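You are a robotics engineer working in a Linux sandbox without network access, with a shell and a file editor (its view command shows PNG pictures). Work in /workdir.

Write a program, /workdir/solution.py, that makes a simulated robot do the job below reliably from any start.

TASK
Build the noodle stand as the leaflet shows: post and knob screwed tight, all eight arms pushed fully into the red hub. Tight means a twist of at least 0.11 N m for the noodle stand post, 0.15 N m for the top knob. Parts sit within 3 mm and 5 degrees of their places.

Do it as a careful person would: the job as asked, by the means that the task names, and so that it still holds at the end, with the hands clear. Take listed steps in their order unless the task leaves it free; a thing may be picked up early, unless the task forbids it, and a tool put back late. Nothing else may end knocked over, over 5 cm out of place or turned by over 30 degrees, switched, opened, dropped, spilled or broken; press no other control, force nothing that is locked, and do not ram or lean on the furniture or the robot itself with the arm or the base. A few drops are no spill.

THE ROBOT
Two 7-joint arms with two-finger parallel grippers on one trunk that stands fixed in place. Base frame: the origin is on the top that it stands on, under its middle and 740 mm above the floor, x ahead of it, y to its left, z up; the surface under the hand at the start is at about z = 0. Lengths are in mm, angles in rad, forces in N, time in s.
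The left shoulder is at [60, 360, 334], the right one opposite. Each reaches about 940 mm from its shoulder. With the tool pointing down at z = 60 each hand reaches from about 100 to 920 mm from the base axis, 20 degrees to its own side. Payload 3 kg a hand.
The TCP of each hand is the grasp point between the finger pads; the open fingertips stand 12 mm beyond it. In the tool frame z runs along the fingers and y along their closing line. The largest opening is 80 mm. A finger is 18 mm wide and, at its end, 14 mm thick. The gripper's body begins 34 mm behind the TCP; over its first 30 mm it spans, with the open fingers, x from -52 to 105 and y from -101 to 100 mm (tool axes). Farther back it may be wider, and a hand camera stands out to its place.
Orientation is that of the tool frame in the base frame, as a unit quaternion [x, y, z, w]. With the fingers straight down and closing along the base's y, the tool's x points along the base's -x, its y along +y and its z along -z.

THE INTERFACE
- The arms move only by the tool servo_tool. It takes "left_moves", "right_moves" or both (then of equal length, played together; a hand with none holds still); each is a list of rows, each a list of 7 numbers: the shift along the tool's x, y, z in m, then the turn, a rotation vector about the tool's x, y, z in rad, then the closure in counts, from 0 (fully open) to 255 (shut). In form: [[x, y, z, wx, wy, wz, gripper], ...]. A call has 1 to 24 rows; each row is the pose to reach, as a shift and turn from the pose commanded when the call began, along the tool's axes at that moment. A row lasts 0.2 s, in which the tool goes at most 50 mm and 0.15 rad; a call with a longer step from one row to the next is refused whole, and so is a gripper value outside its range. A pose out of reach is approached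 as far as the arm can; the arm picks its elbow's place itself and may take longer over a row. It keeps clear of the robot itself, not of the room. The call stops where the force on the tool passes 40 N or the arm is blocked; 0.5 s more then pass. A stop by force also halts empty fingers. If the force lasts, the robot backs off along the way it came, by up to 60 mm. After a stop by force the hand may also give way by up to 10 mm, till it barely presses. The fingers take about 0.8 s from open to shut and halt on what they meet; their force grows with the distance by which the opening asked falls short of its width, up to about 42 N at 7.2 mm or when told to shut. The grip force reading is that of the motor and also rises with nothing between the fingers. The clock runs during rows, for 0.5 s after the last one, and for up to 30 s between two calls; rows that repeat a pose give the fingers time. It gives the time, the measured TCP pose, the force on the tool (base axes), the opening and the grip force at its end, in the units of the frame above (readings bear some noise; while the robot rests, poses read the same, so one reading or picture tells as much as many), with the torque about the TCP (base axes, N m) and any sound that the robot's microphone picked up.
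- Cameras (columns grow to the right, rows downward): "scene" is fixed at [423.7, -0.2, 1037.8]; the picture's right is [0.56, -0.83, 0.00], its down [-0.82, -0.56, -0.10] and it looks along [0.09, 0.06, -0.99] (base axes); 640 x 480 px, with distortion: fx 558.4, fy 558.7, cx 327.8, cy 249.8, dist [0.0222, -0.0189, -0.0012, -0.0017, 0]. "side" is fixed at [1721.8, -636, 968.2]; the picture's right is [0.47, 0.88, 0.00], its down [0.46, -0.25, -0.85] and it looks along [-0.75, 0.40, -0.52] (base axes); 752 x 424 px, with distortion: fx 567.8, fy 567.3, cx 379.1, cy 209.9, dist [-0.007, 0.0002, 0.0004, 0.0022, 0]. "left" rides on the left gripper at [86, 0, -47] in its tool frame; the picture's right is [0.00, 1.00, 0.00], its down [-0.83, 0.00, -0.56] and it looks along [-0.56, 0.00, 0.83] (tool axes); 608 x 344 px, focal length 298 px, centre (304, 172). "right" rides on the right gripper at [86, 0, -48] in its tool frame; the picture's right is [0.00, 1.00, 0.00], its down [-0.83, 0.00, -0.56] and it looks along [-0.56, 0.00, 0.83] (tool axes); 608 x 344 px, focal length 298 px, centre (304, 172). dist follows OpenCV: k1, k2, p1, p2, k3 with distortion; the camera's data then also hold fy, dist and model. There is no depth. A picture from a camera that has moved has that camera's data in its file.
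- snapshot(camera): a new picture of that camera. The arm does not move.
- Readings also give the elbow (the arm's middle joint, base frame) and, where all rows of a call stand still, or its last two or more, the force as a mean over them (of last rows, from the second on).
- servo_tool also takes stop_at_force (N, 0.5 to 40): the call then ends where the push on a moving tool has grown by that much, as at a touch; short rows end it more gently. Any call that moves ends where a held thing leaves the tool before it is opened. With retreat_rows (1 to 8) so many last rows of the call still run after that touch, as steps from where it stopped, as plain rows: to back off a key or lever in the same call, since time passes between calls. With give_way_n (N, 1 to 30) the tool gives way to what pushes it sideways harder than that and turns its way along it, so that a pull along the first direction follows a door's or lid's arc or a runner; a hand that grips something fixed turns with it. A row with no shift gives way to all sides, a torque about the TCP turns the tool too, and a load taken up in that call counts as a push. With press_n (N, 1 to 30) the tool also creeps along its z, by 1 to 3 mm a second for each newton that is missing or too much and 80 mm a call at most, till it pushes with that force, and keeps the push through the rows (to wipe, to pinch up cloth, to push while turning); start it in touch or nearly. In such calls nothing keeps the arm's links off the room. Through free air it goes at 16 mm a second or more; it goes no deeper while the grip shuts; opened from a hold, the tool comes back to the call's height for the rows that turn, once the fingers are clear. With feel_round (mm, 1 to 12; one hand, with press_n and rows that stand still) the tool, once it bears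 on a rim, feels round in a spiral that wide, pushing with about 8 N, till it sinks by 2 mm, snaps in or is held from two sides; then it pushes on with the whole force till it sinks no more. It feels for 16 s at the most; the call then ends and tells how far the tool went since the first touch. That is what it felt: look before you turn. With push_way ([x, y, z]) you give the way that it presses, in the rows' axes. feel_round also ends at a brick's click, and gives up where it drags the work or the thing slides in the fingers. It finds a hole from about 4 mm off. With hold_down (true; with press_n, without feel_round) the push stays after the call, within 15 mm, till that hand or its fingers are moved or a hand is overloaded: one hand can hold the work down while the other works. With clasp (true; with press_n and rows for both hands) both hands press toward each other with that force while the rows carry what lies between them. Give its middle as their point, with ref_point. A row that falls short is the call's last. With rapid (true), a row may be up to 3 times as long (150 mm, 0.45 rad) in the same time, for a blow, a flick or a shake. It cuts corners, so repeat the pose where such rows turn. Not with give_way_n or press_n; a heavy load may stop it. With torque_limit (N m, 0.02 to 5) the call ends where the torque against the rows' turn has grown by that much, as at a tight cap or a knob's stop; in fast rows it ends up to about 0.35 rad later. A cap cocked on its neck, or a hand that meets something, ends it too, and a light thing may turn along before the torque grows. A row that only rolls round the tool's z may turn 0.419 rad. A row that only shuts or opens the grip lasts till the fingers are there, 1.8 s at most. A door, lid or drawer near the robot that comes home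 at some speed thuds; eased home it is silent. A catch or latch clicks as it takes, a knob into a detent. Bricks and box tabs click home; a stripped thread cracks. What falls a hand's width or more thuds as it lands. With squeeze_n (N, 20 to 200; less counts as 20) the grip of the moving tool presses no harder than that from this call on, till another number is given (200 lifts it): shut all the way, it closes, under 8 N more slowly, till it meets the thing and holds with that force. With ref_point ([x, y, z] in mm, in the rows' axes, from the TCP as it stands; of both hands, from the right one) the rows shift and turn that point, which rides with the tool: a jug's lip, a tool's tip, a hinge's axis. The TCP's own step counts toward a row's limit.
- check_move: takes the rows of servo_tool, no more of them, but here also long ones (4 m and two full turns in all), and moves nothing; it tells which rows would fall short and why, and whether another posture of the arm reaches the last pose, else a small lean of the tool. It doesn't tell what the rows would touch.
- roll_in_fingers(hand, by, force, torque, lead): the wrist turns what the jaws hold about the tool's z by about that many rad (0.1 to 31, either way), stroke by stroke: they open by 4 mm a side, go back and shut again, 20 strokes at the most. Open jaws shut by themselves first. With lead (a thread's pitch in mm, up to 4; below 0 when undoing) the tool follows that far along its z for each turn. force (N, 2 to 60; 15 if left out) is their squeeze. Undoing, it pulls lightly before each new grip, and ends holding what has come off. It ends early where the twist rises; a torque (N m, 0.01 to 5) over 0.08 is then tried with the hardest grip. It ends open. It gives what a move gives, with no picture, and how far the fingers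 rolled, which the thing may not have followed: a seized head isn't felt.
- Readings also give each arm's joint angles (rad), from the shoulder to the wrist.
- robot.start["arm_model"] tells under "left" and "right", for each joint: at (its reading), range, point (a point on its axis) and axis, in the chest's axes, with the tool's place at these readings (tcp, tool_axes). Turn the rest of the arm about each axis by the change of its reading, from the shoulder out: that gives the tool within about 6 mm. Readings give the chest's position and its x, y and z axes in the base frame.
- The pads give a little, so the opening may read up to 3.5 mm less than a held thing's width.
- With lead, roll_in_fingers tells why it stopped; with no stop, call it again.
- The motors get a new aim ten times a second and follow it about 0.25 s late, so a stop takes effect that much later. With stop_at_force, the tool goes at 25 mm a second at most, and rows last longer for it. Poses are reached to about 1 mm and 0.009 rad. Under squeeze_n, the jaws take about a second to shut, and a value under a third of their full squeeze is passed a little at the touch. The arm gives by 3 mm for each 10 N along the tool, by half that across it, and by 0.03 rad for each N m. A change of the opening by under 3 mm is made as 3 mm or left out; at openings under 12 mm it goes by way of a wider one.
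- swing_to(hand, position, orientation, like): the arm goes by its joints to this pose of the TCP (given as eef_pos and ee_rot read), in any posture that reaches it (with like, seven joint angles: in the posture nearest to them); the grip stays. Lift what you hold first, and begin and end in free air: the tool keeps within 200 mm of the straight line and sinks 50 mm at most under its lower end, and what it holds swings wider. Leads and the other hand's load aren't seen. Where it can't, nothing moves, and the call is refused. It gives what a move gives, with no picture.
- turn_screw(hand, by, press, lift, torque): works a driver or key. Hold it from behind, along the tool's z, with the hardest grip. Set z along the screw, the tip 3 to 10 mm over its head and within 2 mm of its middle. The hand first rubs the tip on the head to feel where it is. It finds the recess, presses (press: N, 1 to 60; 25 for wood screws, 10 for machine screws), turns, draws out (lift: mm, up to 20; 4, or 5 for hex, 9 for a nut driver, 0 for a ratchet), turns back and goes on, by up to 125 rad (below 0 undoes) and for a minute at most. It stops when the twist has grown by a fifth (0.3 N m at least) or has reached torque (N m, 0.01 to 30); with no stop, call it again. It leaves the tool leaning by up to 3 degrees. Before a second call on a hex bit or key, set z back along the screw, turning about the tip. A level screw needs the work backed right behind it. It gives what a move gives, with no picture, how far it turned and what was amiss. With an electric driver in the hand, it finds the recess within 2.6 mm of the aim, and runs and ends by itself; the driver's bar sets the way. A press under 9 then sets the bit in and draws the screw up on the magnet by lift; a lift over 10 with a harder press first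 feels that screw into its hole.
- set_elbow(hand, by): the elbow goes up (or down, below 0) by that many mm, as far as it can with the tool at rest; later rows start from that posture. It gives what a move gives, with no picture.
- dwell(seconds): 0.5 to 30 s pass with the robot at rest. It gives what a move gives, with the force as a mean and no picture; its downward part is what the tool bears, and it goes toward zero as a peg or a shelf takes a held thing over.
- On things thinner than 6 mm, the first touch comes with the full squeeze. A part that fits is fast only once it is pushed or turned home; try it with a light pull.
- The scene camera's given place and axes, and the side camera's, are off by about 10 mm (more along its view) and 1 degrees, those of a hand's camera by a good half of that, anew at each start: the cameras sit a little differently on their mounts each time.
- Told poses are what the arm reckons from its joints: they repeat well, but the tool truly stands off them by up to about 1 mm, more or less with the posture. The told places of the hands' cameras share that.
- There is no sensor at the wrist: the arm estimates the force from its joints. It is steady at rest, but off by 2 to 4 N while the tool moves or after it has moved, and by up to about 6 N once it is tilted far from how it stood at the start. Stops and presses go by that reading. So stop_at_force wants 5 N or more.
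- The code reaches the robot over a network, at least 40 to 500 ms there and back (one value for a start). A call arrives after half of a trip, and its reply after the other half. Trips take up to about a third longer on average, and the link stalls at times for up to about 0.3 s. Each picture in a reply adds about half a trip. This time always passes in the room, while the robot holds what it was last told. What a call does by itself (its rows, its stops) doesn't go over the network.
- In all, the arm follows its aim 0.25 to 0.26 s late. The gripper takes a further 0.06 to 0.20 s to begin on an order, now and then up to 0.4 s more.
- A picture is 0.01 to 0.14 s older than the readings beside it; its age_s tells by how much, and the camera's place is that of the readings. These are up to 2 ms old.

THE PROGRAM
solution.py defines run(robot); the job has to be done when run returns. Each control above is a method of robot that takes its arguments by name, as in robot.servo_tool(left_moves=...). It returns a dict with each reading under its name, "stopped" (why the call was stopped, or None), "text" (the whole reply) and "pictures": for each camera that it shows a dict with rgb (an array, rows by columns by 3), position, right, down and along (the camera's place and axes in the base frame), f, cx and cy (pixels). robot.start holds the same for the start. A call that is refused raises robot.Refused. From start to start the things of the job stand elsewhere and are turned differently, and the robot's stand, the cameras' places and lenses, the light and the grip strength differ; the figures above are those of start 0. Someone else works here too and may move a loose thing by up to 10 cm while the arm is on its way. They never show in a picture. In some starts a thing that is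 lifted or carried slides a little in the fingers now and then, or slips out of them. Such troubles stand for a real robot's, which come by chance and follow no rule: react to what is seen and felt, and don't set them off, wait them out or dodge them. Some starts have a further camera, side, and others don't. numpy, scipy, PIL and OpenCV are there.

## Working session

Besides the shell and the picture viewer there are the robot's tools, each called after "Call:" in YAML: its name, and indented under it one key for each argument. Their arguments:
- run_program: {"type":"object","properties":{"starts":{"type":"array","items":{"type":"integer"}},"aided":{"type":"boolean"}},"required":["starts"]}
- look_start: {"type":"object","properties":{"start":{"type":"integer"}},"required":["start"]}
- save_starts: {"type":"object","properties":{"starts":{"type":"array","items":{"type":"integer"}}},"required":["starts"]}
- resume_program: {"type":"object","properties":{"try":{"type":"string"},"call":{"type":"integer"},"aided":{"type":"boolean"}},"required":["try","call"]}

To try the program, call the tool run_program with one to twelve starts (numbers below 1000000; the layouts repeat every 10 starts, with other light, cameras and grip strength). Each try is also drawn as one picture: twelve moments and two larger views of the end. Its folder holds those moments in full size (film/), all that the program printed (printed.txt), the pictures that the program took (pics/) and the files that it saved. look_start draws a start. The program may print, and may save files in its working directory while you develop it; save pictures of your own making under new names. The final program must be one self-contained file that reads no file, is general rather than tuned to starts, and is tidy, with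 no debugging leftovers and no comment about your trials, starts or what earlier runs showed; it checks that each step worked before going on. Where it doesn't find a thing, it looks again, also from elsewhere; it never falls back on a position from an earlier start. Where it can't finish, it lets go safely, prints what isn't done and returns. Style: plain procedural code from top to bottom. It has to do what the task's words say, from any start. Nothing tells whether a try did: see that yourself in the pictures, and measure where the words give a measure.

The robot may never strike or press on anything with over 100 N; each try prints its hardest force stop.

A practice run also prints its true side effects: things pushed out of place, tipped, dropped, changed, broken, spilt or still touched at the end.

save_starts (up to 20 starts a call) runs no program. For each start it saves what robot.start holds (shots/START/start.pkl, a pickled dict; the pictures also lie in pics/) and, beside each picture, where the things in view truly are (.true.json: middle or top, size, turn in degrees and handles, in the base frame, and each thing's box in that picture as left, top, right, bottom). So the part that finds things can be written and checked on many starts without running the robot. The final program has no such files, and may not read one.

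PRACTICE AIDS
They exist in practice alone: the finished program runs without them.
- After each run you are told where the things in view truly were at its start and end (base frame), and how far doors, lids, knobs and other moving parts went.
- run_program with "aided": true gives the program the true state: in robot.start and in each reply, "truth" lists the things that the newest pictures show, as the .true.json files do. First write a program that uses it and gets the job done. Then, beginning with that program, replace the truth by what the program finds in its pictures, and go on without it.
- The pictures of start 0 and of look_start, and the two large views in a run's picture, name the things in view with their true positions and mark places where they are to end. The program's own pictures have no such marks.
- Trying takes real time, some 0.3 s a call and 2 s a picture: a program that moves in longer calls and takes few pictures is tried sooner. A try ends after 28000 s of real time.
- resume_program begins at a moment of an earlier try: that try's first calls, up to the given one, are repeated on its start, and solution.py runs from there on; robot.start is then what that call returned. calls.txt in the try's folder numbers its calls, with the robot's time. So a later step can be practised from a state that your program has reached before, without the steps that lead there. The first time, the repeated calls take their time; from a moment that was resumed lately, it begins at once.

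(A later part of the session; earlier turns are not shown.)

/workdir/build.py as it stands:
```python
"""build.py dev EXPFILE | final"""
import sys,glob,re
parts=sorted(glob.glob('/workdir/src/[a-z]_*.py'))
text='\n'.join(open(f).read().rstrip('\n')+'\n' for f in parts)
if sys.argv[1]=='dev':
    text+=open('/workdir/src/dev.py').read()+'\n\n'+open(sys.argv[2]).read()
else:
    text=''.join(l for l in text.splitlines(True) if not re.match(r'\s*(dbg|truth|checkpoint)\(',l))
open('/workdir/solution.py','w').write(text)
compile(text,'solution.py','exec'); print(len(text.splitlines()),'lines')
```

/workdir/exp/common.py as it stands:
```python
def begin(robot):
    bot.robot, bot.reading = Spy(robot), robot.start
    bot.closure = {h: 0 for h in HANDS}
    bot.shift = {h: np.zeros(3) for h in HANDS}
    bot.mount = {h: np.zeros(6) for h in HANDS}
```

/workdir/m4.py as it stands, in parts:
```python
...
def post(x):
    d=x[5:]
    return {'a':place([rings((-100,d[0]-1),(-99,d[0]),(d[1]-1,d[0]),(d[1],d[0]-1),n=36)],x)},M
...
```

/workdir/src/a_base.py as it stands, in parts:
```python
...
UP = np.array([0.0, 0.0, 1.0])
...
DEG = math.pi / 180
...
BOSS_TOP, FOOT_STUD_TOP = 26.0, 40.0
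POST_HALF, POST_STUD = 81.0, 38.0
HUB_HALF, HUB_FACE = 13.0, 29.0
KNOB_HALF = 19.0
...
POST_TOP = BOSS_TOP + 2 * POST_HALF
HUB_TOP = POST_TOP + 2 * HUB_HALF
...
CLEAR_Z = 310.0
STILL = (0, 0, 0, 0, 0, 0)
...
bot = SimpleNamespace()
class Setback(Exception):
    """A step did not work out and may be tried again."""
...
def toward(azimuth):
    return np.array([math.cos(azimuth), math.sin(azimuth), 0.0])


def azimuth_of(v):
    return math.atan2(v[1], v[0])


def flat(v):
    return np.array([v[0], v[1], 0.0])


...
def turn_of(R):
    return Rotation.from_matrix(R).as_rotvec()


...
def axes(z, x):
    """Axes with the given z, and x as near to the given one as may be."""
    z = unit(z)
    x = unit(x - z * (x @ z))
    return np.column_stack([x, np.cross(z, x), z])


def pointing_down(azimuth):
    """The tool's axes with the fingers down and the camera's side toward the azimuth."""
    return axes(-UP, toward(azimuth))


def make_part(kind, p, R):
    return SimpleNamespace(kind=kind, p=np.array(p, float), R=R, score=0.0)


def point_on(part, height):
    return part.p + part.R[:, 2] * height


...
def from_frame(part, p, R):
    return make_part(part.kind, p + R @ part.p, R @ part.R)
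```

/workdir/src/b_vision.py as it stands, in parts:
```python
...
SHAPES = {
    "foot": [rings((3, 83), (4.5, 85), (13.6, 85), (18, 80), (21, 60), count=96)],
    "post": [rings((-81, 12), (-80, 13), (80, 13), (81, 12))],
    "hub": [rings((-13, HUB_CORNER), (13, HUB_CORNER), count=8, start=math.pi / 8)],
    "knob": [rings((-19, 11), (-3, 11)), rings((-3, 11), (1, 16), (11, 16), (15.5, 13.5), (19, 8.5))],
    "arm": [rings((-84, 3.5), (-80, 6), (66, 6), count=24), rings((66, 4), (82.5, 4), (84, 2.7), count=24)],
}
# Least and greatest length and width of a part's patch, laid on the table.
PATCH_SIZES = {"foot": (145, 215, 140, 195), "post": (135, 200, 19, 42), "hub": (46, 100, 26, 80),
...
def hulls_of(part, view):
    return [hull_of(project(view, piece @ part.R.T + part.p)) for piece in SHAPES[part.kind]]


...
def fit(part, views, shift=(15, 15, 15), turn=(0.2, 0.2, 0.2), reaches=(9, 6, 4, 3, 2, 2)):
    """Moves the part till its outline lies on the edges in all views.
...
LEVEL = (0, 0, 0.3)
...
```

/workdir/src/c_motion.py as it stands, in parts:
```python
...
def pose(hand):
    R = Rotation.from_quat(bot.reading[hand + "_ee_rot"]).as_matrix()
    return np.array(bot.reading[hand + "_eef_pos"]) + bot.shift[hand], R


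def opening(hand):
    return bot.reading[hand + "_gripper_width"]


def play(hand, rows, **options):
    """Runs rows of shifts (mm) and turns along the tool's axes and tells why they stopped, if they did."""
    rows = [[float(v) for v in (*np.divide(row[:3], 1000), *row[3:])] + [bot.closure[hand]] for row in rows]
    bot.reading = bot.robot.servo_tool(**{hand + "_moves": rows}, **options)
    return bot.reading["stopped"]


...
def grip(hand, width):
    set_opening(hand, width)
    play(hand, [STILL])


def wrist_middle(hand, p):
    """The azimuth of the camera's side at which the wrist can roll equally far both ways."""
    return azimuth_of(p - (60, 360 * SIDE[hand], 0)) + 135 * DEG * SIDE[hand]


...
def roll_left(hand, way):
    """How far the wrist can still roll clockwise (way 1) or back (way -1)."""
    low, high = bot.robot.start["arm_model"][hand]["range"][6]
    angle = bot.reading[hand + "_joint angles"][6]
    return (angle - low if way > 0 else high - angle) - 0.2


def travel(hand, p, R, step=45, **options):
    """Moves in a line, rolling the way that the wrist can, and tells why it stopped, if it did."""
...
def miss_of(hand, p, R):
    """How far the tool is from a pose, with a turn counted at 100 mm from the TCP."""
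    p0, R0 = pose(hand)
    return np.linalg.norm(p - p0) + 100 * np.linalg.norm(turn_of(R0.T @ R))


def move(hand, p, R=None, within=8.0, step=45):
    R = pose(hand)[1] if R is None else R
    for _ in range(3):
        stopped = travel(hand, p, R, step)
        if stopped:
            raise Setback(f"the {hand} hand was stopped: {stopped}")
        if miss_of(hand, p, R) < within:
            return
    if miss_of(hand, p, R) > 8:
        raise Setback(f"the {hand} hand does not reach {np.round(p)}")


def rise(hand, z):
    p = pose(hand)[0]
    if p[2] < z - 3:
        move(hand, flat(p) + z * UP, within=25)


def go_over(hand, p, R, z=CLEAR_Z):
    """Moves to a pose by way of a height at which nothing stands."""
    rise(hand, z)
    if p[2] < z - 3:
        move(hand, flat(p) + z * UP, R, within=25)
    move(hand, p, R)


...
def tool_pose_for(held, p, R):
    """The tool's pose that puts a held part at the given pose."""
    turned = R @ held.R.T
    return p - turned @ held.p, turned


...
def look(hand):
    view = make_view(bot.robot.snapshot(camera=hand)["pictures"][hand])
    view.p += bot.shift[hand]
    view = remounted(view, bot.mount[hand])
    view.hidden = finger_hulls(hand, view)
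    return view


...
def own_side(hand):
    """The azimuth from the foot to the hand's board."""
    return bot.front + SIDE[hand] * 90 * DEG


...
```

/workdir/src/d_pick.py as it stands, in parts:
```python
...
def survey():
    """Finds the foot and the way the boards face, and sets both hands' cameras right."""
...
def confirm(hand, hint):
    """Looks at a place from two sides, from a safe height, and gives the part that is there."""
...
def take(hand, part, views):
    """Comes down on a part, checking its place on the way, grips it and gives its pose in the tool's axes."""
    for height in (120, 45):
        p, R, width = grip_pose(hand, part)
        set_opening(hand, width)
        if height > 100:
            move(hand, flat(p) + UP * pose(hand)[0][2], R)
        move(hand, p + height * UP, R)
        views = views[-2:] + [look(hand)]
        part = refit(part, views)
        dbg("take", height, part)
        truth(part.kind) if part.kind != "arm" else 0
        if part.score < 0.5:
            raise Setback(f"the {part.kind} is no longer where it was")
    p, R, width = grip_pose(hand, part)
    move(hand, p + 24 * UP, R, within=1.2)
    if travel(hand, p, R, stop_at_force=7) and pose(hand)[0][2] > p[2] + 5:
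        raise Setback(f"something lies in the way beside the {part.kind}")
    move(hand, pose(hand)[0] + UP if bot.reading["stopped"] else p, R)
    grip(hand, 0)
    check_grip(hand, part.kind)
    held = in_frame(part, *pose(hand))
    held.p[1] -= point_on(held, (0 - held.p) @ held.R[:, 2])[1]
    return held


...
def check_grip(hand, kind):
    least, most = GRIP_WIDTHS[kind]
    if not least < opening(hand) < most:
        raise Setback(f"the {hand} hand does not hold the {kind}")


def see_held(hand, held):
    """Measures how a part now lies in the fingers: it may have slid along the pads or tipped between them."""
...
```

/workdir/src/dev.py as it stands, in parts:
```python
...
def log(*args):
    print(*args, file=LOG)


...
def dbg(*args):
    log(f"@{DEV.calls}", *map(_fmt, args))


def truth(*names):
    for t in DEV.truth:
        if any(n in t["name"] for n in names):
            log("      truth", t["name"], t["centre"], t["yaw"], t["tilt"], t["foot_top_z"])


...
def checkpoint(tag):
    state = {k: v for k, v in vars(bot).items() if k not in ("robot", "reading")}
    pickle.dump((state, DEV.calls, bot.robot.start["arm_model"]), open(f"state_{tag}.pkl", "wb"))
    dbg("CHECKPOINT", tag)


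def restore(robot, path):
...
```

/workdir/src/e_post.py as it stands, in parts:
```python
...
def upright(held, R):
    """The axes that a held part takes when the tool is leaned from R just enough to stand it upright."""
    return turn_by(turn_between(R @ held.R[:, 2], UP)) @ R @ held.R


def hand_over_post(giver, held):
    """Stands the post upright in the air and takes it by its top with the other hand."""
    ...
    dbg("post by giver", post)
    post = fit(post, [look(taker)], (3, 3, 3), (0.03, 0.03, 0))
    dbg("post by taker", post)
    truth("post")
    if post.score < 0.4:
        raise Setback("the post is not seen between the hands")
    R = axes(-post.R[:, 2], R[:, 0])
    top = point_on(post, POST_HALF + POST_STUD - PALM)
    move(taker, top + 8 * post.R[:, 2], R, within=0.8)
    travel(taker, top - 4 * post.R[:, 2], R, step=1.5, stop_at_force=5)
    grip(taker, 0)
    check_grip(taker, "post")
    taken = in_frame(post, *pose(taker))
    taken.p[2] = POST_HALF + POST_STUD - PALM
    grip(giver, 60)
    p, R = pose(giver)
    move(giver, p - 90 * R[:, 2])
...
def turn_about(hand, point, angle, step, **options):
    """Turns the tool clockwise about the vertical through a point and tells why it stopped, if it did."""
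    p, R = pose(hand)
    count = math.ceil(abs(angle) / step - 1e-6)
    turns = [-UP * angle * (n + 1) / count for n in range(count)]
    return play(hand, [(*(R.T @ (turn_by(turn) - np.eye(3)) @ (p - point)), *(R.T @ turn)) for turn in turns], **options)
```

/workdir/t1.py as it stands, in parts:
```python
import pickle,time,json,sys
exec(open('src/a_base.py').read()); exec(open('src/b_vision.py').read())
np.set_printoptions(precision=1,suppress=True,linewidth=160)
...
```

```bash
cd /workdir && grep PECK runs/010*/log.txt
```

```text
@78 PECK [0 0] told [-0.95 -0.26] seen [-0.86  0.04] foot [ 0.05 -0.09  0.23] after [-0.29 -1.23] 28.300
@82 PECK [0.8 0. ] told [ 0.95 -0.29] seen [ 0.4  -0.16] foot [-0.23  0.79  0.27] after [-0.3  -0.45] 28.200
@86 PECK [0.4 0.7] told [ 0.35 -0.08] seen [-1.03 -0.71] foot [0.76 1.6  0.26] after [ 0.29 -0.03] 28.100
@90 PECK [-0.4  0.7] told [-0.22  0.24] seen [ 0.03 -1.2 ] foot [-0.39  2.33  0.22] after [-0.29  0.69] 28.100
@94 PECK [-0.8  0. ] told [-1.28 -0.76] seen [-0.63 -2.47] foot [-0.76  3.13  0.16] after [-0.84 -0.45] 38.200
@98 PECK [-0.4 -0.7] told [-0.97 -1.02] seen [-0.59 -2.58] foot [-0.85  3.18  0.28] after [-0.81 -0.74] 38.400
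@102 PECK [ 0.4 -0.7] told [-0.47 -1.04] seen [-0.1  -2.65] foot [-0.96  3.11  0.26] after [-0.29 -0.4 ] 38.200
@106 PECK [1.6 0. ] told [ 2.26 -0.64] seen [ 2.62 -2.74] foot [-0.61  3.03  0.34] after [ 2.29 -0.94] 38.200
@110 PECK [1.3 0.9] told [0.19 2.14] seen [0.72 0.47] foot [-0.53  2.75  0.2 ] after [0.78 1.83] 38.400
@114 PECK [0.5 1.5] told [1.01 1.25] seen [ 1.38 -0.26] foot [-0.84  3.    0.31] after [0.96 1.58] 38.200
@118 PECK [-0.5  1.5] told [-2.11  1.47] seen [-1.73 -0.01] foot [-0.55  2.59  0.23] after [-1.79  1.11] 28.200
@122 PECK [-1.3  0.9] told [-0.95  0.71] seen [ 0.38 -0.87] foot [-0.64  2.95  0.26] after [0.14 1.07] 28.400
@126 PECK [-1.6  0. ] told [-2.46  0.73] seen [-1.67 -1.06] foot [-1.86  2.88  0.24] after [-1.87  0.15] 28.400
@130 PECK [-1.3 -0.9] told [-0.83 -1.87] seen [ 0.68 -2.88] foot [-1.82  2.99  0.26] after [-0.8  -1.36] 38.200
@134 PECK [-0.5 -1.5] told [-2.13 -1.45] seen [-0.56 -2.67] foot [-1.91  2.77  0.21] after [-1.18 -1.79] 38.100
@138 PECK [ 0.5 -1.5] told [ 0.92 -2.83] seen [ 2.04 -4.23] foot [-1.86  2.69  0.25] after [ 0.51 -2.78] 38.500
@142 PECK [ 1.3 -0.9] told [ 1.58 -1.51] seen [ 2.89 -2.58] foot [-1.76  2.56  0.21] after [ 1.33 -1.84] 38.200
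@146 PECK [2.5 0. ] told [3.47 0.49] seen [ 5.05 -0.88] foot [-1.81  2.64  0.2 ] after [ 3.29 -0.23] 38.500
@150 PECK [1.8 1.8] told [1.57 1.84] seen [2.89 0.86] foot [-1.91  2.64  0.23] after [1.55 1.49] 38.200
@154 PECK [0.  2.5] told [-0.32  1.47] seen [1.05 0.83] foot [-2.37  2.87  0.26] after [-0.53  1.61] 38.400
@158 PECK [-1.8  1.8] told [-2.5   0.91] seen [-1.18 -0.09] foot [-1.88  2.52  0.26] after [-2.1   1.22] 30.500
@162 PECK [-2.5  0. ] told [-3.24 -0.98] seen [-2.02 -1.86] foot [-1.91  2.71  0.23] after [-3.84 -0.62] 38.300
@166 PECK [-1.8 -1.8] told [-1.92 -2.12] seen [ 0.18 -3.16] foot [-1.86  2.53  0.29] after [-1.52 -2.51] 38.400
@170 PECK [-0.  -2.5] told [ 0.99 -2.64] seen [ 2.83 -3.66] foot [-1.76  2.52  0.27] after [ 0.43 -3.19] 38.300
@174 PECK [ 1.8 -1.8] told [ 1.77 -2.47] seen [ 3.79 -3.2 ] foot [-2.06  2.55  0.2 ] after [ 1.57 -1.99] 38.300
```

```bash
cd /workdir && cat > exp/e4.py <<'E'
def run(robot):
    restore(robot, "/workdir/runs/009_start0/state_hover.pkl")
    h="left"; held=bot.held
    def axis(): return from_frame(held,*pose(h)).p
    def show(): look(h); truth("post","foot")
    for k in range(5):
        turn_about(h,axis(),1.0,0.14,press_n=6); dbg("z",point_on(from_frame(held,*pose(h)),-81)); show()
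    checkpoint("first")
    for s in range(4):
        grip(h,36); p=pose(h)[0]; c=flat(axis()) if s==0 else flat(p)
        move(h,c+UP*(p[2]+1.5),pointing_down(wrist_middle(h,p)+140*DEG)); 
        v=look(h); truth("post","foot")
        grip(h,0); held=make_part("post",[0,0,86],axes(-UP,toward(0)))
        for k in range(5):
            st=turn_about(h,pose(h)[0],1.0,0.1,press_n=12,torque_limit=0.3); show()
            if st: break
        if st: break
    checkpoint("seated")
E
python3 build.py dev exp/e4.py
```

```text
813 lines
```

Call:
resume_program:
  try: "009_start0"
  call: 72
  aided: true

```text
start 0: the program ran to its end; ended at 218 s after 70 calls; force stops 0; side effects: nt post is still touched; picture: runs/011_start0/film.png
truly, at the start (base frame, mm): noodle stand foot middle [434.0, -7.0, 20.0], turned 112.0 degrees; arm hub middle [242.0, 79.0, 22.0], turned 135.0 degrees; drying arm middle [695.0, -112.0, 23.0], turned 48.0 degrees; drying arm middle [666.0, -143.0, 23.0], turned 48.0 degrees; drying arm middle [638.0, -174.0, 23.0], turned 48.0 degrees; drying arm middle [610.0, -205.0, 23.0], turned 48.0 degrees; drying arm middle [332.0, 263.0, 23.0], turned -135.0 degrees; drying arm middle [302.0, 233.0, 23.0], turned -135.0 degrees; drying arm middle [273.0, 204.0, 23.0], turned -135.0 degrees; drying arm middle [243.0, 174.0, 23.0], turned -135.0 degrees; noodle stand post middle [575.0, -256.0, 30.0], turned 48.0 degrees; top knob middle [166.0, 183.0, 28.0], turned -173.0 degrees; left noodle board middle [626.0, -193.0, 13.0], turned 138.0 degrees; right noodle board middle [254.0, 191.0, 11.0], turned 135.0 degrees; small yellow t-shirt middle [528.0, -574.0, 38.0], its own corners (two of the hem, then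 the upper outer ends) [[519.0, -566.0, 27.0], [523.0, -589.0, 5.0], [585.0, -548.0, 5.0], [499.0, -661.0, 7.0]], the middle of its top edge [566.0, -622.0, 5.0], 18% lying open
truly, at the end (base frame, mm): noodle stand foot middle [435.0, -8.0, 20.0], turned 111.0 degrees; arm hub middle [242.0, 79.0, 22.0], turned 135.0 degrees; drying arm middle [695.0, -113.0, 23.0], turned 48.0 degrees; drying arm middle [666.0, -144.0, 23.0], turned 48.0 degrees; drying arm middle [638.0, -175.0, 23.0], turned 48.0 degrees; drying arm middle [609.0, -206.0, 23.0], turned 48.0 degrees; drying arm middle [332.0, 263.0, 23.0], turned -135.0 degrees; drying arm middle [302.0, 233.0, 23.0], turned -135.0 degrees; drying arm middle [273.0, 204.0, 23.0], turned -135.0 degrees; drying arm middle [243.0, 174.0, 23.0], turned -135.0 degrees; noodle stand post middle [435.0, -8.0, 128.0], turned 95.0 degrees; top knob middle [166.0, 183.0, 28.0], turned -173.0 degrees; small yellow t-shirt middle [528.0, -574.0, 38.0], its own corners (two of the hem, then the upper outer ends) [[519.0, -566.0, 27.0], [523.0, -589.0, 5.0], [585.0, -548.0, 5.0], [499.0, -661.0, 7.0]], the middle of its top edge [566.0, -622.0, 5.0], 18% lying open; noodle stand leaflet middle [234.0, -226.0, 133.0], turned 123.0 degrees; ironing basket middle [536.0, -577.0, 23.0], turned -135.0 degrees; left noodle board middle [626.0, -193.0, 13.0], turned 138.0 degrees
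```

```bash
cd /workdir && grep -v snap runs/011*/log.txt | sed -e 's/truth noodle stand//' -e "s/{'press_n'.*}//" | awk '/^ +foot/{f=$0; sub(/^ +/,"",f); next} /^ +post/{sub(/^ +/,"",$0); print "        " f " " $0; next} {print}' | cut -c1-200
```

```text
   71 103.0 l8 [432.9, -6.9, 195.5] F[0.5, -1.4, 6.1] T[0.08, 0.16, 0.2] w24.9 q0.744  | 
@71 z [435.05  -7.62  28.18]
        foot [434.0, -7.0, 20.0] 112.0 0 [0.0, 40.0] post [434.0, -7.0, 130.0] 169.0 0 [30.0, 230.0]
   73 105.3 l8 [433.6, -6.0, 195.3] F[0.1, -1.0, 6.7] T[0.11, 0.0, 0.14] w24.9 q-0.25  | 
@73 z [434.42  -8.62  27.99]
        foot [434.0, -7.0, 20.0] 112.0 0 [0.0, 40.0] post [434.0, -7.0, 130.0] 111.0 0 [30.0, 230.0]
   75 107.6 l8 [435.2, -5.6, 195.1] F[-1.4, -2.0, 5.8] T[-0.07, 0.12, 0.24] w24.9 q-1.227  | 
@75 z [432.91  -8.2   27.8 ]
        foot [434.0, -7.0, 20.0] 112.0 0 [0.0, 40.0] post [435.0, -7.0, 129.0] 54.0 0 [29.0, 229.0]
   77 109.9 l8 [436.8, -7.2, 194.8] F[0.2, 0.7, 6.7] T[0.06, 0.33, 0.01] w24.9 q-2.178  | 
@77 z [433.58  -6.48  27.5 ]
        foot [435.0, -7.0, 20.0] 111.0 0 [0.0, 40.0] post [435.0, -7.0, 129.0] -3.0 0 [29.0, 229.0]
   79 112.2 l8 [436.1, -8.7, 194.8] F[-1.0, 4.1, 9.2] T[-0.08, 0.19, 0.07] w24.9 q-3.107  | 
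@79 z [434.79  -5.79  27.5 ]
        foot [435.0, -7.0, 20.0] 111.0 0 [0.0, 40.0] post [435.0, -7.0, 129.0] -61.0 0 [29.0, 229.0]
@80 CHECKPOINT first
   81 113.7 l1 [436.1, -8.7, 194.8] F[-0.2, -0.4, 0.5] T[-0.08, 0.11, 0.1] w35.9 q-3.108  | 
   82 119.1 l24 [435.0, -8.6, 194.8] F[0.3, -0.2, 4.6] T[0.04, 0.0, 0.11] w35.9 q-0.305  | 
   83 123.0 l17 [434.3, -6.7, 195.0] F[-0.5, -1.5, 0.6] T[0.04, -0.04, 0.08] w35.9 q1.714  | 
        foot [435.0, -7.0, 20.0] 111.0 0 [0.0, 40.0] post [435.0, -7.0, 129.0] 25.0 0 [29.0, 229.0]
   85 124.2 l1 [434.6, -7.0, 195.2] F[1.0, -2.4, 1.2] T[0.02, -0.02, 0.05] w24.9 q1.712  | 
   86 126.8 l10 [434.8, -7.2, 194.8] F[0.1, 0.2, 14.6] T[-0.13, 0.06, 0.0] w24.9 q0.728  | 
        foot [435.0, -7.0, 20.0] 111.0 0 [0.0, 40.0] post [435.0, -7.0, 129.0] -33.0 0 [29.0, 229.0]
   88 130.6 l10 [435.0, -6.6, 194.7] F[0.2, 0.5, 14.2] T[-0.01, 0.16, 0.0] w24.9 q-0.257  | 
        foot [435.0, -7.0, 20.0] 111.0 0 [0.0, 40.0] post [435.0, -7.0, 129.0] -90.0 0 [29.0, 229.0]
   90 133.3 l10 [435.3, -6.6, 194.5] F[-0.1, -0.5, 11.4] T[0.06, 0.17, -0.03] w24.9 q-1.237  | 
        foot [435.0, -7.0, 20.0] 111.0 0 [0.0, 40.0] post [435.0, -7.0, 129.0] -147.0 0 [29.0, 229.0]
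   92 136.0 l10 [435.4, -7.0, 194.3] F[0.7, -0.6, 12.9] T[-0.25, 0.01, 0.02] w24.9 q-2.201  | 
        foot [435.0, -7.0, 20.0] 111.0 0 [0.0, 40.0] post [435.0, -7.0, 128.0] 156.0 0 [28.0, 228.0]
   94 139.1 l10 [435.0, -7.1, 193.9] F[0.8, -0.9, 10.9] T[0.01, 0.07, -0.01] w24.9 q-3.152  | 
        foot [435.0, -7.0, 20.0] 111.0 0 [0.0, 40.0] post [435.0, -7.0, 128.0] 98.0 0 [28.0, 228.0]
   96 140.6 l1 [434.7, -6.9, 194.0] F[1.0, -0.2, 1.1] T[0.0, 0.08, -0.02] w35.9 q-3.154  | 
   97 146.0 l24 [435.0, -6.6, 194.5] F[-1.8, 0.9, 9.1] T[-0.1, -0.09, 0.02] w35.9 q-0.332  | 
   98 149.9 l17 [434.9, -7.1, 194.8] F[0.6, 0.5, 8.4] T[0.0, 0.05, 0.06] w35.9 q1.709  | 
        foot [435.0, -7.0, 20.0] 111.0 0 [0.0, 40.0] post [435.0, -7.0, 129.0] 24.0 0 [29.0, 229.0]
   100 151.0 l1 [435.1, -7.1, 194.9] F[0.8, -0.6, 8.0] T[0.05, 0.05, 0.04] w24.9 q1.712  | 
   101 153.6 l10 [435.0, -6.8, 194.7] F[-0.9, -0.5, 10.4] T[0.18, 0.19, -0.03] w24.9 q0.73  | 
        foot [435.0, -7.0, 20.0] 111.0 0 [0.0, 40.0] post [435.0, -7.0, 129.0] -33.0 0 [29.0, 229.0]
   103 156.7 l10 [435.2, -6.7, 194.4] F[-1.2, 0.6, 14.3] T[0.12, 0.27, 0.13] w24.9 q-0.26  | 
        foot [435.0, -7.0, 20.0] 111.0 0 [0.0, 40.0] post [435.0, -7.0, 129.0] -90.0 0 [29.0, 229.0]
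   105 159.5 l10 [435.2, -7.0, 194.3] F[0.7, 2.2, 11.6] T[-0.12, 0.01, 0.05] w24.9 q-1.246  | 
        foot [435.0, -7.0, 20.0] 111.0 0 [0.0, 40.0] post [435.0, -7.0, 129.0] -148.0 0 [29.0, 229.0]
   107 162.2 l10 [435.3, -7.2, 194.1] F[0.8, 1.0, 12.1] T[-0.16, 0.05, 0.05] w24.9 q-2.215  | 
        foot [435.0, -7.0, 20.0] 111.0 0 [0.0, 40.0] post [435.0, -7.0, 128.0] 155.0 0 [28.0, 228.0]
   109 164.9 l10 [435.2, -7.5, 193.9] F[0.8, -0.3, 11.6] T[-0.15, 0.15, 0.11] w24.9 q-3.173  | 
        foot [435.0, -7.0, 20.0] 111.0 0 [0.0, 40.0] post [435.0, -7.0, 128.0] 98.0 0 [28.0, 228.0]
   111 166.4 l1 [435.1, -7.3, 194.0] F[1.3, -1.2, -0.3] T[-0.09, 0.12, 0.12] w35.9 q-3.175  | 
   112 171.8 l24 [435.3, -7.0, 194.5] F[-2.0, 1.0, 11.1] T[-0.07, -0.06, 0.06] w35.9 q-0.326  | 
   113 175.8 l17 [434.8, -7.9, 195.0] F[1.6, 0.2, 8.3] T[-0.15, 0.07, 0.03] w35.9 q1.696  | 
        foot [435.0, -7.0, 20.0] 111.0 0 [0.0, 40.0] post [435.0, -7.0, 129.0] 22.0 0 [29.0, 229.0]
   115 176.9 l1 [435.0, -7.8, 195.0] F[0.2, -0.7, 8.3] T[-0.05, -0.01, 0.06] w24.9 q1.7  | 
   116 179.5 l10 [434.8, -7.4, 194.7] F[-1.4, -0.3, 11.6] T[0.11, 0.17, -0.02] w24.9 q0.721  | 
        foot [435.0, -7.0, 20.0] 111.0 0 [0.0, 40.0] post [435.0, -7.0, 129.0] -35.0 0 [29.0, 229.0]
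   118 183.0 l10 [434.8, -7.3, 194.6] F[1.2, 2.4, 11.6] T[-0.22, 0.06, 0.08] w24.9 q-0.255  | 
        foot [435.0, -8.0, 20.0] 111.0 0 [0.0, 40.0] post [435.0, -8.0, 129.0] -92.0 0 [29.0, 229.0]
   120 185.8 l10 [435.3, -7.3, 194.3] F[1.6, 2.2, 13.3] T[-0.03, 0.3, 0.04] w24.9 q-1.241  | 
        foot [435.0, -8.0, 20.0] 111.0 0 [0.0, 40.0] post [435.0, -8.0, 129.0] -149.0 0 [29.0, 229.0]
   122 188.5 l10 [435.7, -7.5, 194.1] F[2.6, -0.1, 10.3] T[-0.15, 0.1, 0.08] w24.9 q-2.225  | 
        foot [435.0, -8.0, 20.0] 111.0 0 [0.0, 40.0] post [435.0, -8.0, 128.0] 153.0 0 [28.0, 228.0]
   124 191.2 l10 [435.4, -7.9, 193.9] F[2.5, -1.6, 11.0] T[0.14, 0.07, 0.0] w24.9 q-3.192  | 
        foot [435.0, -8.0, 20.0] 111.0 0 [0.0, 40.0] post [435.0, -8.0, 128.0] 96.0 0 [28.0, 228.0]
   126 192.7 l1 [435.4, -7.8, 194.0] F[0.2, -1.1, 0.0] T[0.08, -0.04, 0.04] w35.9 q-3.194  | 
   127 198.1 l24 [434.8, -7.2, 194.6] F[-0.7, 0.2, 10.4] T[-0.07, 0.1, 0.12] w35.9 q-0.346  | 
   128 202.1 l17 [434.9, -7.9, 195.0] F[-0.2, -0.5, 7.7] T[0.0, -0.03, 0.0] w35.9 q1.71  | 
        foot [435.0, -8.0, 20.0] 111.0 0 [0.0, 40.0] post [435.0, -8.0, 129.0] 22.0 0 [29.0, 229.0]
   130 203.4 l1 [434.8, -7.8, 195.1] F[-0.8, -0.5, 7.1] T[0.03, 0.0, -0.01] w24.9 q1.71  | 
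   131 205.9 l10 [434.7, -7.6, 194.8] F[-1.5, 0.9, 13.8] T[0.0, 0.14, -0.05] w24.9 q0.723  | 
        foot [435.0, -8.0, 20.0] 111.0 0 [0.0, 40.0] post [435.0, -8.0, 129.0] -35.0 0 [29.0, 229.0]
   133 208.6 l10 [435.0, -7.5, 194.6] F[-2.4, 1.9, 11.9] T[0.13, 0.08, 0.0] w24.9 q-0.271  | 
        foot [435.0, -8.0, 20.0] 111.0 0 [0.0, 40.0] post [435.0, -8.0, 129.0] -93.0 0 [29.0, 229.0]
   135 211.8 l10 [435.3, -7.6, 194.3] F[0.8, 2.6, 14.5] T[-0.04, 0.36, -0.05] w24.9 q-1.258  | 
        foot [435.0, -8.0, 20.0] 111.0 0 [0.0, 40.0] post [435.0, -8.0, 129.0] -150.0 0 [29.0, 229.0]
   137 215.3 l10 [435.3, -7.9, 194.1] F[1.7, 0.8, 10.9] T[-0.05, 0.26, 0.05] w24.9 q-2.227  | 
        foot [435.0, -8.0, 20.0] 111.0 0 [0.0, 40.0] post [435.0, -8.0, 128.0] 153.0 0 [28.0, 228.0]
   139 217.9 l10 [435.5, -8.3, 194.0] F[-0.1, 0.4, 12.7] T[-0.09, 0.27, 0.11] w24.9 q-3.192  | 
        foot [435.0, -8.0, 20.0] 111.0 0 [0.0, 40.0] post [435.0, -8.0, 128.0] 95.0 0 [28.0, 228.0]
@140 CHECKPOINT seated
```

```bash
cd /workdir && cat > lg.sh <<'E'
#!/bin/bash
# lg.sh RUN [width]: compact log
grep -v " snap " runs/$1*/log.txt | sed -e 's/truth noodle stand//' -e 's/truth //' -e "s/; the commanded pose.*//" -e "s/ | $//" -e 's/\.0\b//g' | awk '/^ +foot/{f=$0; sub(/^ +/,"",f); next} /^ +post/{sub(/^ +/,"",$0); print "        " f " " $0; f=""; next} {print}' | cut -c1-${2:-200}
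E
chmod +x lg.sh; cat > exp/e4.py <<'E'
def run(robot):
    restore(robot, "/workdir/runs/009_start0/state_hover.pkl")
    h="left"; held=bot.held
    def axis(): return from_frame(held,*pose(h)).p
    def show(): look(h); truth("post","foot")
    turn_about(h,axis(),2.6,0.14,press_n=6); turn_about(h,axis(),roll_left(h,1),0.14,press_n=6)
    c=flat(axis())
    for s in range(5):
        z=pose(h)[0][2]
        grip(h,36); move(h,c+UP*(z+5),pointing_down(azimuth_of(pose(h)[1][:,0])))
        a=roll_left(h,-1); play(h,[(0,0,0,0,0,-a*(n+1)/14) for n in range(14)])
        move(h,c+UP*(z+1),pointing_down(azimuth_of(pose(h)[1][:,0])))
        grip(h,0)
        st=play(h,[(0,0,0,0,0,roll_left(h,1)*(n+1)/24) for n in range(24)],press_n=6,torque_limit=0.3); show()
        c=flat(pose(h)[0])
        if st: break
    checkpoint("seated")
    bot.reading=bot.robot.dwell(seconds=1)
    for k in range(4):
        play(h,[(0,0,0,0,0,0.01*(n+1)) for n in range(8)],press_n=6); show()
    for k in range(4):
        play(h,[(0,0,0,0,0,0.01*(n+1)) for n in range(8)],press_n=15); show()
    for k in range(6):
        play(h,[(0,0,0,0,0,0.01*(n+1)) for n in range(8)],press_n=30); show()
E
python3 build.py dev exp/e4.py
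```

```text
819 lines
```

Call:
resume_program:
  try: "009_start0"
  call: 72
  aided: true

```text
start 0: the program ran to its end; ended at 181 s after 52 calls; force stops 0; side effects: nt post is still touched; picture: runs/012_start0/film.png
truly, at the start (base frame, mm): noodle stand foot middle [434.0, -7.0, 20.0], turned 112.0 degrees; arm hub middle [242.0, 79.0, 22.0], turned 135.0 degrees; drying arm middle [695.0, -112.0, 23.0], turned 48.0 degrees; drying arm middle [666.0, -143.0, 23.0], turned 48.0 degrees; drying arm middle [638.0, -174.0, 23.0], turned 48.0 degrees; drying arm middle [610.0, -205.0, 23.0], turned 48.0 degrees; drying arm middle [332.0, 263.0, 23.0], turned -135.0 degrees; drying arm middle [302.0, 233.0, 23.0], turned -135.0 degrees; drying arm middle [273.0, 204.0, 23.0], turned -135.0 degrees; drying arm middle [243.0, 174.0, 23.0], turned -135.0 degrees; noodle stand post middle [575.0, -256.0, 30.0], turned 48.0 degrees; top knob middle [166.0, 183.0, 28.0], turned -173.0 degrees; left noodle board middle [626.0, -193.0, 13.0], turned 138.0 degrees; right noodle board middle [254.0, 191.0, 11.0], turned 135.0 degrees; small yellow t-shirt middle [528.0, -574.0, 38.0], its own corners (two of the hem, then the upper outer ends) [[519.0, -566.0, 27.0], [523.0, -589.0, 5.0], [585.0, -548.0, 5.0], [499.0, -661.0, 7.0]], the middle of its top edge [566.0, -622.0, 5.0], 18% lying open
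truly, at the end (base frame, mm): noodle stand foot middle [438.0, -11.0, 20.0], turned 90.0 degrees; arm hub middle [242.0, 79.0, 22.0], turned 135.0 degrees; drying arm middle [695.0, -113.0, 23.0], turned 48.0 degrees; drying arm middle [666.0, -144.0, 23.0], turned 48.0 degrees; drying arm middle [638.0, -175.0, 23.0], turned 48.0 degrees; drying arm middle [609.0, -206.0, 23.0], turned 48.0 degrees; drying arm middle [332.0, 263.0, 23.0], turned -135.0 degrees; drying arm middle [302.0, 233.0, 23.0], turned -135.0 degrees; drying arm middle [273.0, 204.0, 23.0], turned -135.0 degrees; drying arm middle [243.0, 174.0, 23.0], turned -135.0 degrees; noodle stand post middle [438.0, -12.0, 126.0], turned -155.0 degrees; top knob middle [166.0, 183.0, 28.0], turned -173.0 degrees; small yellow t-shirt middle [528.0, -574.0, 38.0], its own corners (two of the hem, then the upper outer ends) [[519.0, -566.0, 27.0], [523.0, -589.0, 5.0], [585.0, -548.0, 5.0], [499.0, -661.0, 7.0]], the middle of its top edge [566.0, -622.0, 5.0], 18% lying open; noodle stand leaflet middle [234.0, -226.0, 133.0], turned 123.0 degrees; ironing basket middle [536.0, -577.0, 23.0], turned -135.0 degrees; left noodle board middle [626.0, -193.0, 13.0], turned 138.0 degrees
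```

```bash
cd /workdir && ./lg.sh 012 | grep -v "w35.9\|w36"
```

```text
   71 105.2 l19 [434.4, -5.7, 195.2] F[-0.6, -3.1, 6] T[0.05, 0.05, 0.11] w24.9 q-0.843 {'press_n': 6}
   72 109.6 l19 [436.5, -10.7, 194.7] F[3.7, 0.5, 6.4] T[0, 0.1, 0.03] w24.9 q-3.281 {'press_n': 6}
   77 116.9 l1 [435.5, -8.5, 195.9] F[2, -1.1, 0.3] T[-0.18, 0.14, 0.05] w24.9 q1.696 
   78 122.6 l24 [435.4, -9, 194.2] F[-0.9, 0.3, 7] T[-0.06, 0.1, 0.12] w24.9 q-3.302 {'press_n': 6, 'torque_limit': 0.3}
        foot [435, -9, 20] 108 0 [0, 40] post [436, -9, 128] -6 0 [28, 228]
   84 130.1 l1 [435.1, -9.3, 195.1] F[1.2, -0.9, 0.3] T[-0.07, 0.09, 0.17] w24.8 q1.733 
   85 135.5 l24 [435.8, -9.9, 194.1] F[-1.5, 1.4, 6.5] T[-0.04, -0.02, 0.05] w24.9 q-3.311 {'press_n': 6, 'torque_limit': 0.3}
        foot [436, -9, 20] 108 0 [0, 40] post [436, -9, 127] 56 0 [27, 227]
   91 142.9 l1 [435.8, -9.8, 195] F[0.2, 1.2, 0.4] T[-0.22, 0.15, 0.14] w24.9 q1.737 
   92 147.1 l24 [436.1, -10.8, 193.7] F[-0.4, -0.9, 0.3] T[-0.02, 0.01, 0.07] w24.9 q-1.761 {'press_n': 6, 'torque_limit': 0.3} | stopped in row 18 (left hand): the torque grew by the amount asked
        foot [436, -11, 20] 103 0 [0, 40] post [436, -11, 126] -140 0 [26, 226]
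@93 CHECKPOINT seated
   94 148.7 l0 [436.1, -10.8, 193.7] F[-0.4, -1.1, 0.1] T[-0.02, 0, 0.09] w24.9 q-1.761 {'seconds': 1}
   94 148.7 r0 [428.8, -562.3, 306.4] F[0.8, -0.3, 3.7] T[-0.25, -0.04, -0.08] w60.2 q-2.152 {'seconds': 1}
   95 150.9 l8 [437.1, -10.8, 193.5] F[-0.7, 0.4, 4.7] T[-0.01, 0, 0.33] w24.9 q-1.831 {'press_n': 6}
        foot [437, -11, 20] 102 0 [0, 40] post [437, -11, 126] -144 0 [26, 226]
   97 153.2 l8 [436.7, -11, 193.4] F[-0.5, -0.1, 7.7] T[0.25, 0.11, 0.27] w24.9 q-1.908 {'press_n': 6}
        foot [437, -11, 20] 98 0 [0, 40] post [437, -11, 126] -148 0 [26, 226]
   99 155.5 l8 [437.1, -10.7, 193.2] F[0.2, -0.4, 6.4] T[0.23, 0.09, 0.28] w24.8 q-1.991 {'press_n': 6}
        foot [437, -11, 20] 95 0 [0, 40] post [437, -11, 126] -151 0 [26, 226]
   101 157.8 l8 [436.8, -10.4, 193.2] F[-0.2, -0.9, 4.5] T[0.13, -0.05, 0.33] w24.8 q-2.061 {'press_n': 6}
        foot [437, -10, 20] 92 0 [0, 40] post [437, -10, 126] -154 0 [26, 226]
   103 160.1 l8 [437, -10.8, 192.4] F[-0.4, 3, 14.8] T[0.27, 0.08, 0.22] w24.8 q-2.138 {'press_n': 15}
        foot [437, -11, 20] 92 0 [0, 40] post [437, -11, 126] -154 0 [26, 226]
   105 162.4 l8 [437, -10.7, 191.9] F[-0.4, 2.4, 16] T[0, -0.07, 0.44] w24.9 q-2.215 {'press_n': 15}
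        foot [437, -11, 20] 91 0 [0, 40] post [437, -11, 126] -155 0 [26, 226]
   107 164.7 l8 [437.2, -10.8, 191.9] F[1, 0.4, 15.4] T[0.12, 0.1, 0.45] w24.9 q-2.279 {'press_n': 15}
        foot [437, -11, 20] 91 0 [0, 40] post [437, -11, 126] -155 0 [26, 226]
   109 166.9 l8 [437.1, -10.8, 191.9] F[1.1, 0.7, 13.8] T[0, 0.15, 0.35] w24.8 q-2.365 {'press_n': 15}
        foot [438, -11, 20] 91 0 [0, 40] post [437, -11, 126] -155 0 [26, 226]
   111 169.2 l8 [438, -11.3, 191.8] F[-4.1, 6.4, 30] T[-0.05, -0.02, 0.32] w24.8 q-2.433 {'press_n': 30}
        foot [438, -11, 20] 91 0 [0, 40] post [438, -11, 126] -155 0 [26, 226]
   113 171.5 l8 [438.4, -11.4, 191.8] F[-2.5, 3.7, 31.3] T[0, 0.12, 0.35] w24.9 q-2.506 {'press_n': 30}
        foot [438, -11, 20] 91 0 [0, 40] post [438, -11, 126] -155 0 [26, 226]
   115 173.8 l8 [438.4, -11.6, 191.9] F[-3.1, 2.4, 28.8] T[0.06, -0.06, 0.52] w24.9 q-2.583 {'press_n': 30}
        foot [438, -11, 20] 91 0 [0, 40] post [438, -11, 126] -155 0 [26, 226]
   117 176.1 l8 [438.7, -11.8, 191.9] F[-2.2, 3.3, 29.9] T[-0.05, -0.03, 0.51] w24.8 q-2.658 {'press_n': 30}
        foot [438, -11, 20] 91 0 [0, 40] post [438, -11, 126] -155 0 [26, 226]
   119 178.4 l8 [438.9, -12, 191.9] F[-3.5, 3.4, 29.8] T[-0.05, -0.14, 0.44] w24.8 q-2.74 {'press_n': 30}
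        foot [438, -11, 20] 91 0 [0, 40] post [438, -12, 126] -155 0 [26, 226]
   121 180.8 l8 [438.9, -12.1, 191.9] F[0, 0.2, 28.9] T[0.12, 0.09, 0.36] w24.9 q-2.817 {'press_n': 30}
        foot [438, -11, 20] 90 0 [0, 40] post [438, -12, 126] -155 0 [26, 226]
```

```bash
cd /workdir && python3 - <<'E'
s=open('src/b_vision.py').read()
s=s.replace('''# Least and greatest''','''SHAPES["stand"] = SHAPES["foot"] + [SHAPES["post"][0] + (BOSS_TOP + POST_HALF) * UP]
# Least and greatest''')
open('src/b_vision.py','w').write(s)
s=open('src/c_motion.py').read()
s=s.replace('''def move(hand, p, R=None, within=8.0, step=45):
    R = pose(hand)[1] if R is None else R
    for _ in range(3):
        stopped = travel(hand, p, R, step)
        if stopped:
            raise Setback(f"the {hand} hand was stopped: {stopped}")
        if miss_of(hand, p, R) < within:
            return
    if miss_of(hand, p, R) > 8:
        raise Setback(f"the {hand} hand does not reach {np.round(p)}")
''','''def move(hand, p, R=None, within=8.0, step=45):
    R = pose(hand)[1] if R is None else R
    for _ in range(2):
        stopped = travel(hand, p, R, step)
        if stopped:
            raise Setback(f"the {hand} hand was stopped: {stopped}")
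        if miss_of(hand, p, R) < within:
            return
    raise Setback(f"the {hand} hand does not reach {np.round(p)}")


def settle(hand, p, R):
    """Every move ends with some scatter; ever smaller corrections average it out."""
    move(hand, p, R)
    for gain in (1 / 2, 1 / 3):
        p0, R0 = pose(hand)
        play(hand, [gain * np.concatenate([R0.T @ (p - p0), turn_of(R0.T @ R)])])
''')
open('src/c_motion.py','w').write(s)
s=open('src/d_pick.py').read()
s=s.replace("move(hand, p + 24 * UP, R, within=1.2)","settle(hand, p + 24 * UP, R)")
open('src/d_pick.py','w').write(s)
s=open('src/e_post.py').read()
s=s.replace("move(taker, top + 8 * post.R[:, 2], R, within=0.8)","settle(taker, top + 8 * post.R[:, 2], R)")
s+='''

# Offsets at which a hole is sought, the nearest first.
SEARCH = [(0.0, 0.0)] * 2 + [(radius * math.cos(a), radius * math.sin(a)) for radius, count in ((1.2, 6), (2.4, 10))
                             for a in (np.arange(count) + 0.5) * 2 * math.pi / count]


def see_below(hand, base, held, shift=4.0):
    """Measures the part that a held one is to go onto."""
    view = look(hand)
    view.hidden += hulls_of(from_frame(held, *pose(hand)), view)
    seen = fit(base, [view], (shift, shift, 0.5), LEVEL if base.kind == "hub" else (0, 0, 0), (14, 9, 6, 4, 3, 2, 2))
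    dbg("below", seen)
    if seen.score < 0.5:
        raise Setback(f"the {base.kind} is not seen under the {held.kind}")
    return seen


def lower_onto(hand, held, half, base, stud_top, rest):
    """Slides a held part, whose bottom lies half below its middle, over the base's stud, down to the height rest."""
    R = pointing_down(wrist_middle(hand, base.p) + 140 * DEG) if held.kind != "hub" else pointing_down(own_side(hand))

    def over(height, offset=(0, 0)):
        p = flat(base.p + R[:, :2] @ offset) + (stud_top + half + height) * UP
        return tool_pose_for(held, p, upright(held, R))

    go_over(hand, *over(25), z=over(25)[0][2])
    base = see_below(hand, base, held, 10)
    held = see_held(hand, held)
    for offset in SEARCH:
        move(hand, *over(4, offset))
        base = see_below(hand, base, held)
        settle(hand, *over(2.5, offset))
        play(hand, [STILL] * (8 + int((stud_top - rest) / 3)), press_n=6)
        bottom = point_on(from_frame(held, *pose(hand)), -half)
        dbg("peck", offset, bottom - flat(base.p))
        if bottom[2] < stud_top - 6:
            bot.foot.p = flat(base.p)
            return held
        move(hand, flat(pose(hand)[0]) + over(5)[0][2] * UP)
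        held = see_held(hand, held)
    raise Setback(f"the {held.kind} does not go over the stud")


def level_tool(hand):
    return pointing_down(azimuth_of(pose(hand)[1][:, 0]))


def roll(hand, angle, step, **options):
    count = min(24, math.ceil(abs(angle) / step))
    return play(hand, [(0, 0, 0, 0, 0, angle * (n + 1) / count) for n in range(count)], **options)


def twist(hand):
    return bot.reading[hand + "_wrist_torque"][2]


def grip_again(hand, kind, z, back):
    """Lets go of the stand's top, rolls back clear of it and grips it anew at the height z."""
    grip(hand, opening(hand) + 12)
    move(hand, bot.foot.p + (z + 4) * UP, level_tool(hand))
    roll(hand, -min(back, roll_left(hand, -1)), 0.35)
    move(hand, bot.foot.p + z * UP, level_tool(hand))
    grip(hand, 0)
    check_grip(hand, kind)


def is_tight(hand):
    """Turns on slowly under a firm push and tells whether that takes the twist of a tight thread."""
    loaded = []
    for _ in range(3):
        roll(hand, 0.1, 0.015, press_n=13)
        loaded.append(twist(hand))
    grip(hand, opening(hand) + 12)
    dbg("twist", loaded, twist(hand))
    return np.mean(loaded[1:]) - twist(hand) > 0.2


def screw_home(hand, held):
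    start = pose(hand)[0][2]
    for _ in range(2):
        turn_about(hand, from_frame(held, *pose(hand)).p, min(2.8, roll_left(hand, 1)), 0.14, press_n=6, torque_limit=0.3)
    dbg("first stroke sank", start - pose(hand)[0][2])
    bot.foot.p = flat(from_frame(held, *pose(hand)).p)
    z = pose(hand)[0][2] + 1.5
    for _ in range(16):
        grip_again(hand, held.kind, z, 6)
        stopped = roll(hand, roll_left(hand, 1) - 0.3, 0.2, press_n=6, torque_limit=0.3)
        bot.foot.p, z = flat(pose(hand)[0]), z - 0.9
        look(hand); truth("foot", held.kind)
        if stopped and is_tight(hand):
            return
    raise Setback(f"the {held.kind} does not get tight")
'''
open('src/e_post.py','w').write(s)
E
cat > exp/e5.py <<'E'
exec(open('/workdir/exp/common.py').read())
def run(robot):
    begin(robot)
    survey(); checkpoint("survey")
    part, views = confirm("right", bot.hints["post"][0])
    held = take("right", part, views)
    held = hand_over_post("right", held)
    h = "left"
    held = lower_onto(h, see_held(h, held), POST_HALF, bot.foot, FOOT_STUD_TOP, 30)
    screw_home(h, held); rise(h, CLEAR_Z); checkpoint("post")
    part, views = confirm(h, bot.hints["hub"][0])
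    held = take(h, part, views)
    rise(h, 80); held = see_held(h, held)
    held = lower_onto(h, held, HUB_HALF, make_part("stand", bot.foot.p, np.eye(3)), POST_TOP+POST_STUD, POST_TOP)
    hub = from_frame(held, *pose(h))
    grip(h, 76); rise(h, CLEAR_Z); bot.hub = hub; look(h); truth("hub","foot"); checkpoint("hub")
    part, views = confirm(h, bot.hints["knob"][0])
    held = take(h, part, views)
    rise(h, 80); held = see_held(h, held)
    hub.p[2] = POST_TOP+HUB_HALF
    held = lower_onto(h, held, KNOB_HALF, hub, POST_TOP+POST_STUD, HUB_TOP)
    screw_home(h, held); look(h); truth("knob","foot","hub"); checkpoint("knob")
E
python3 build.py dev exp/e5.py
```

```text
918 lines
```

Call:
run_program:
  starts: [3]
  aided: true

```text
start 3: the program crashed; ended at 432 s after 324 calls; force stops 0; side effects: nt knob is still touched; picture: runs/013_start3/film.png
truly, at the start (base frame, mm): noodle stand foot middle [475.0, -120.0, 20.0], turned 82.0 degrees; arm hub middle [427.0, 85.0, 22.0], turned 90.0 degrees; drying arm middle [609.0, -372.0, 23.0], turned 2.0 degrees; drying arm middle [567.0, -374.0, 23.0], turned 2.0 degrees; drying arm middle [525.0, -375.0, 23.0], turned 2.0 degrees; drying arm middle [483.0, -376.0, 23.0], turned 2.0 degrees; drying arm middle [621.0, 151.0, 23.0], turned 180.0 degrees; drying arm middle [579.0, 151.0, 23.0], turned 180.0 degrees; drying arm middle [537.0, 151.0, 23.0], turned 180.0 degrees; drying arm middle [495.0, 151.0, 23.0], turned 180.0 degrees; noodle stand post middle [422.0, -387.0, 30.0], turned 2.0 degrees; top knob middle [409.0, 176.0, 28.0], turned 72.0 degrees; right noodle board middle [515.0, 155.0, 11.0], turned 90.0 degrees; left noodle board middle [503.0, -380.0, 13.0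], turned 92.0 degrees; noodle stand leaflet middle [186.0, -11.0, 133.0], turned 84.0 degrees
truly, at the end (base frame, mm): noodle stand foot middle [477.0, -119.0, 20.0], turned 70.0 degrees; arm hub middle [478.0, -119.0, 199.0], turned 180.0 degrees; drying arm middle [608.0, -372.0, 23.0], turned 2.0 degrees; drying arm middle [566.0, -374.0, 23.0], turned 2.0 degrees; drying arm middle [524.0, -375.0, 23.0], turned 2.0 degrees; drying arm middle [482.0, -376.0, 23.0], turned 2.0 degrees; drying arm middle [621.0, 151.0, 23.0], turned -180.0 degrees; drying arm middle [579.0, 151.0, 23.0], turned -180.0 degrees; drying arm middle [537.0, 151.0, 23.0], turned -180.0 degrees; drying arm middle [495.0, 151.0, 23.0], turned -180.0 degrees; noodle stand post middle [477.0, -119.0, 126.0], turned -153.0 degrees; top knob middle [476.0, -122.0, 245.0], turned -69.0 degrees; noodle stand leaflet middle [186.0, -11.0, 133.0], turned 84.0 degrees; left noodle board middle [502.0, -380.0, 13.0], turned 92.0 degrees; right noodle board middle [515.0, 155.0, 11.0], turned 90.0 degrees; small yellow t-shirt middle [167.0, -579.0, 38.0], its own corners (two of the hem, then the upper outer ends) [[167.0, -568.0, 27.0], [153.0, -586.0, 5.0], [226.0, -602.0, 5.0], [85.0, -620.0, 7.0]], the middle of its top edge [160.0, -641.0, 5.0], 18% lying open
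Traceback (most recent call last):
  File "solution.py", line 917, in run
    held = lower_onto(h, held, KNOB_HALF, hub, POST_TOP+POST_STUD, HUB_TOP)
  File "solution.py", line 765, in lower_onto
    raise Setback(f"the {held.kind} does not go over the stud")
<run_path>.Setback: the knob does not go over the stud
```

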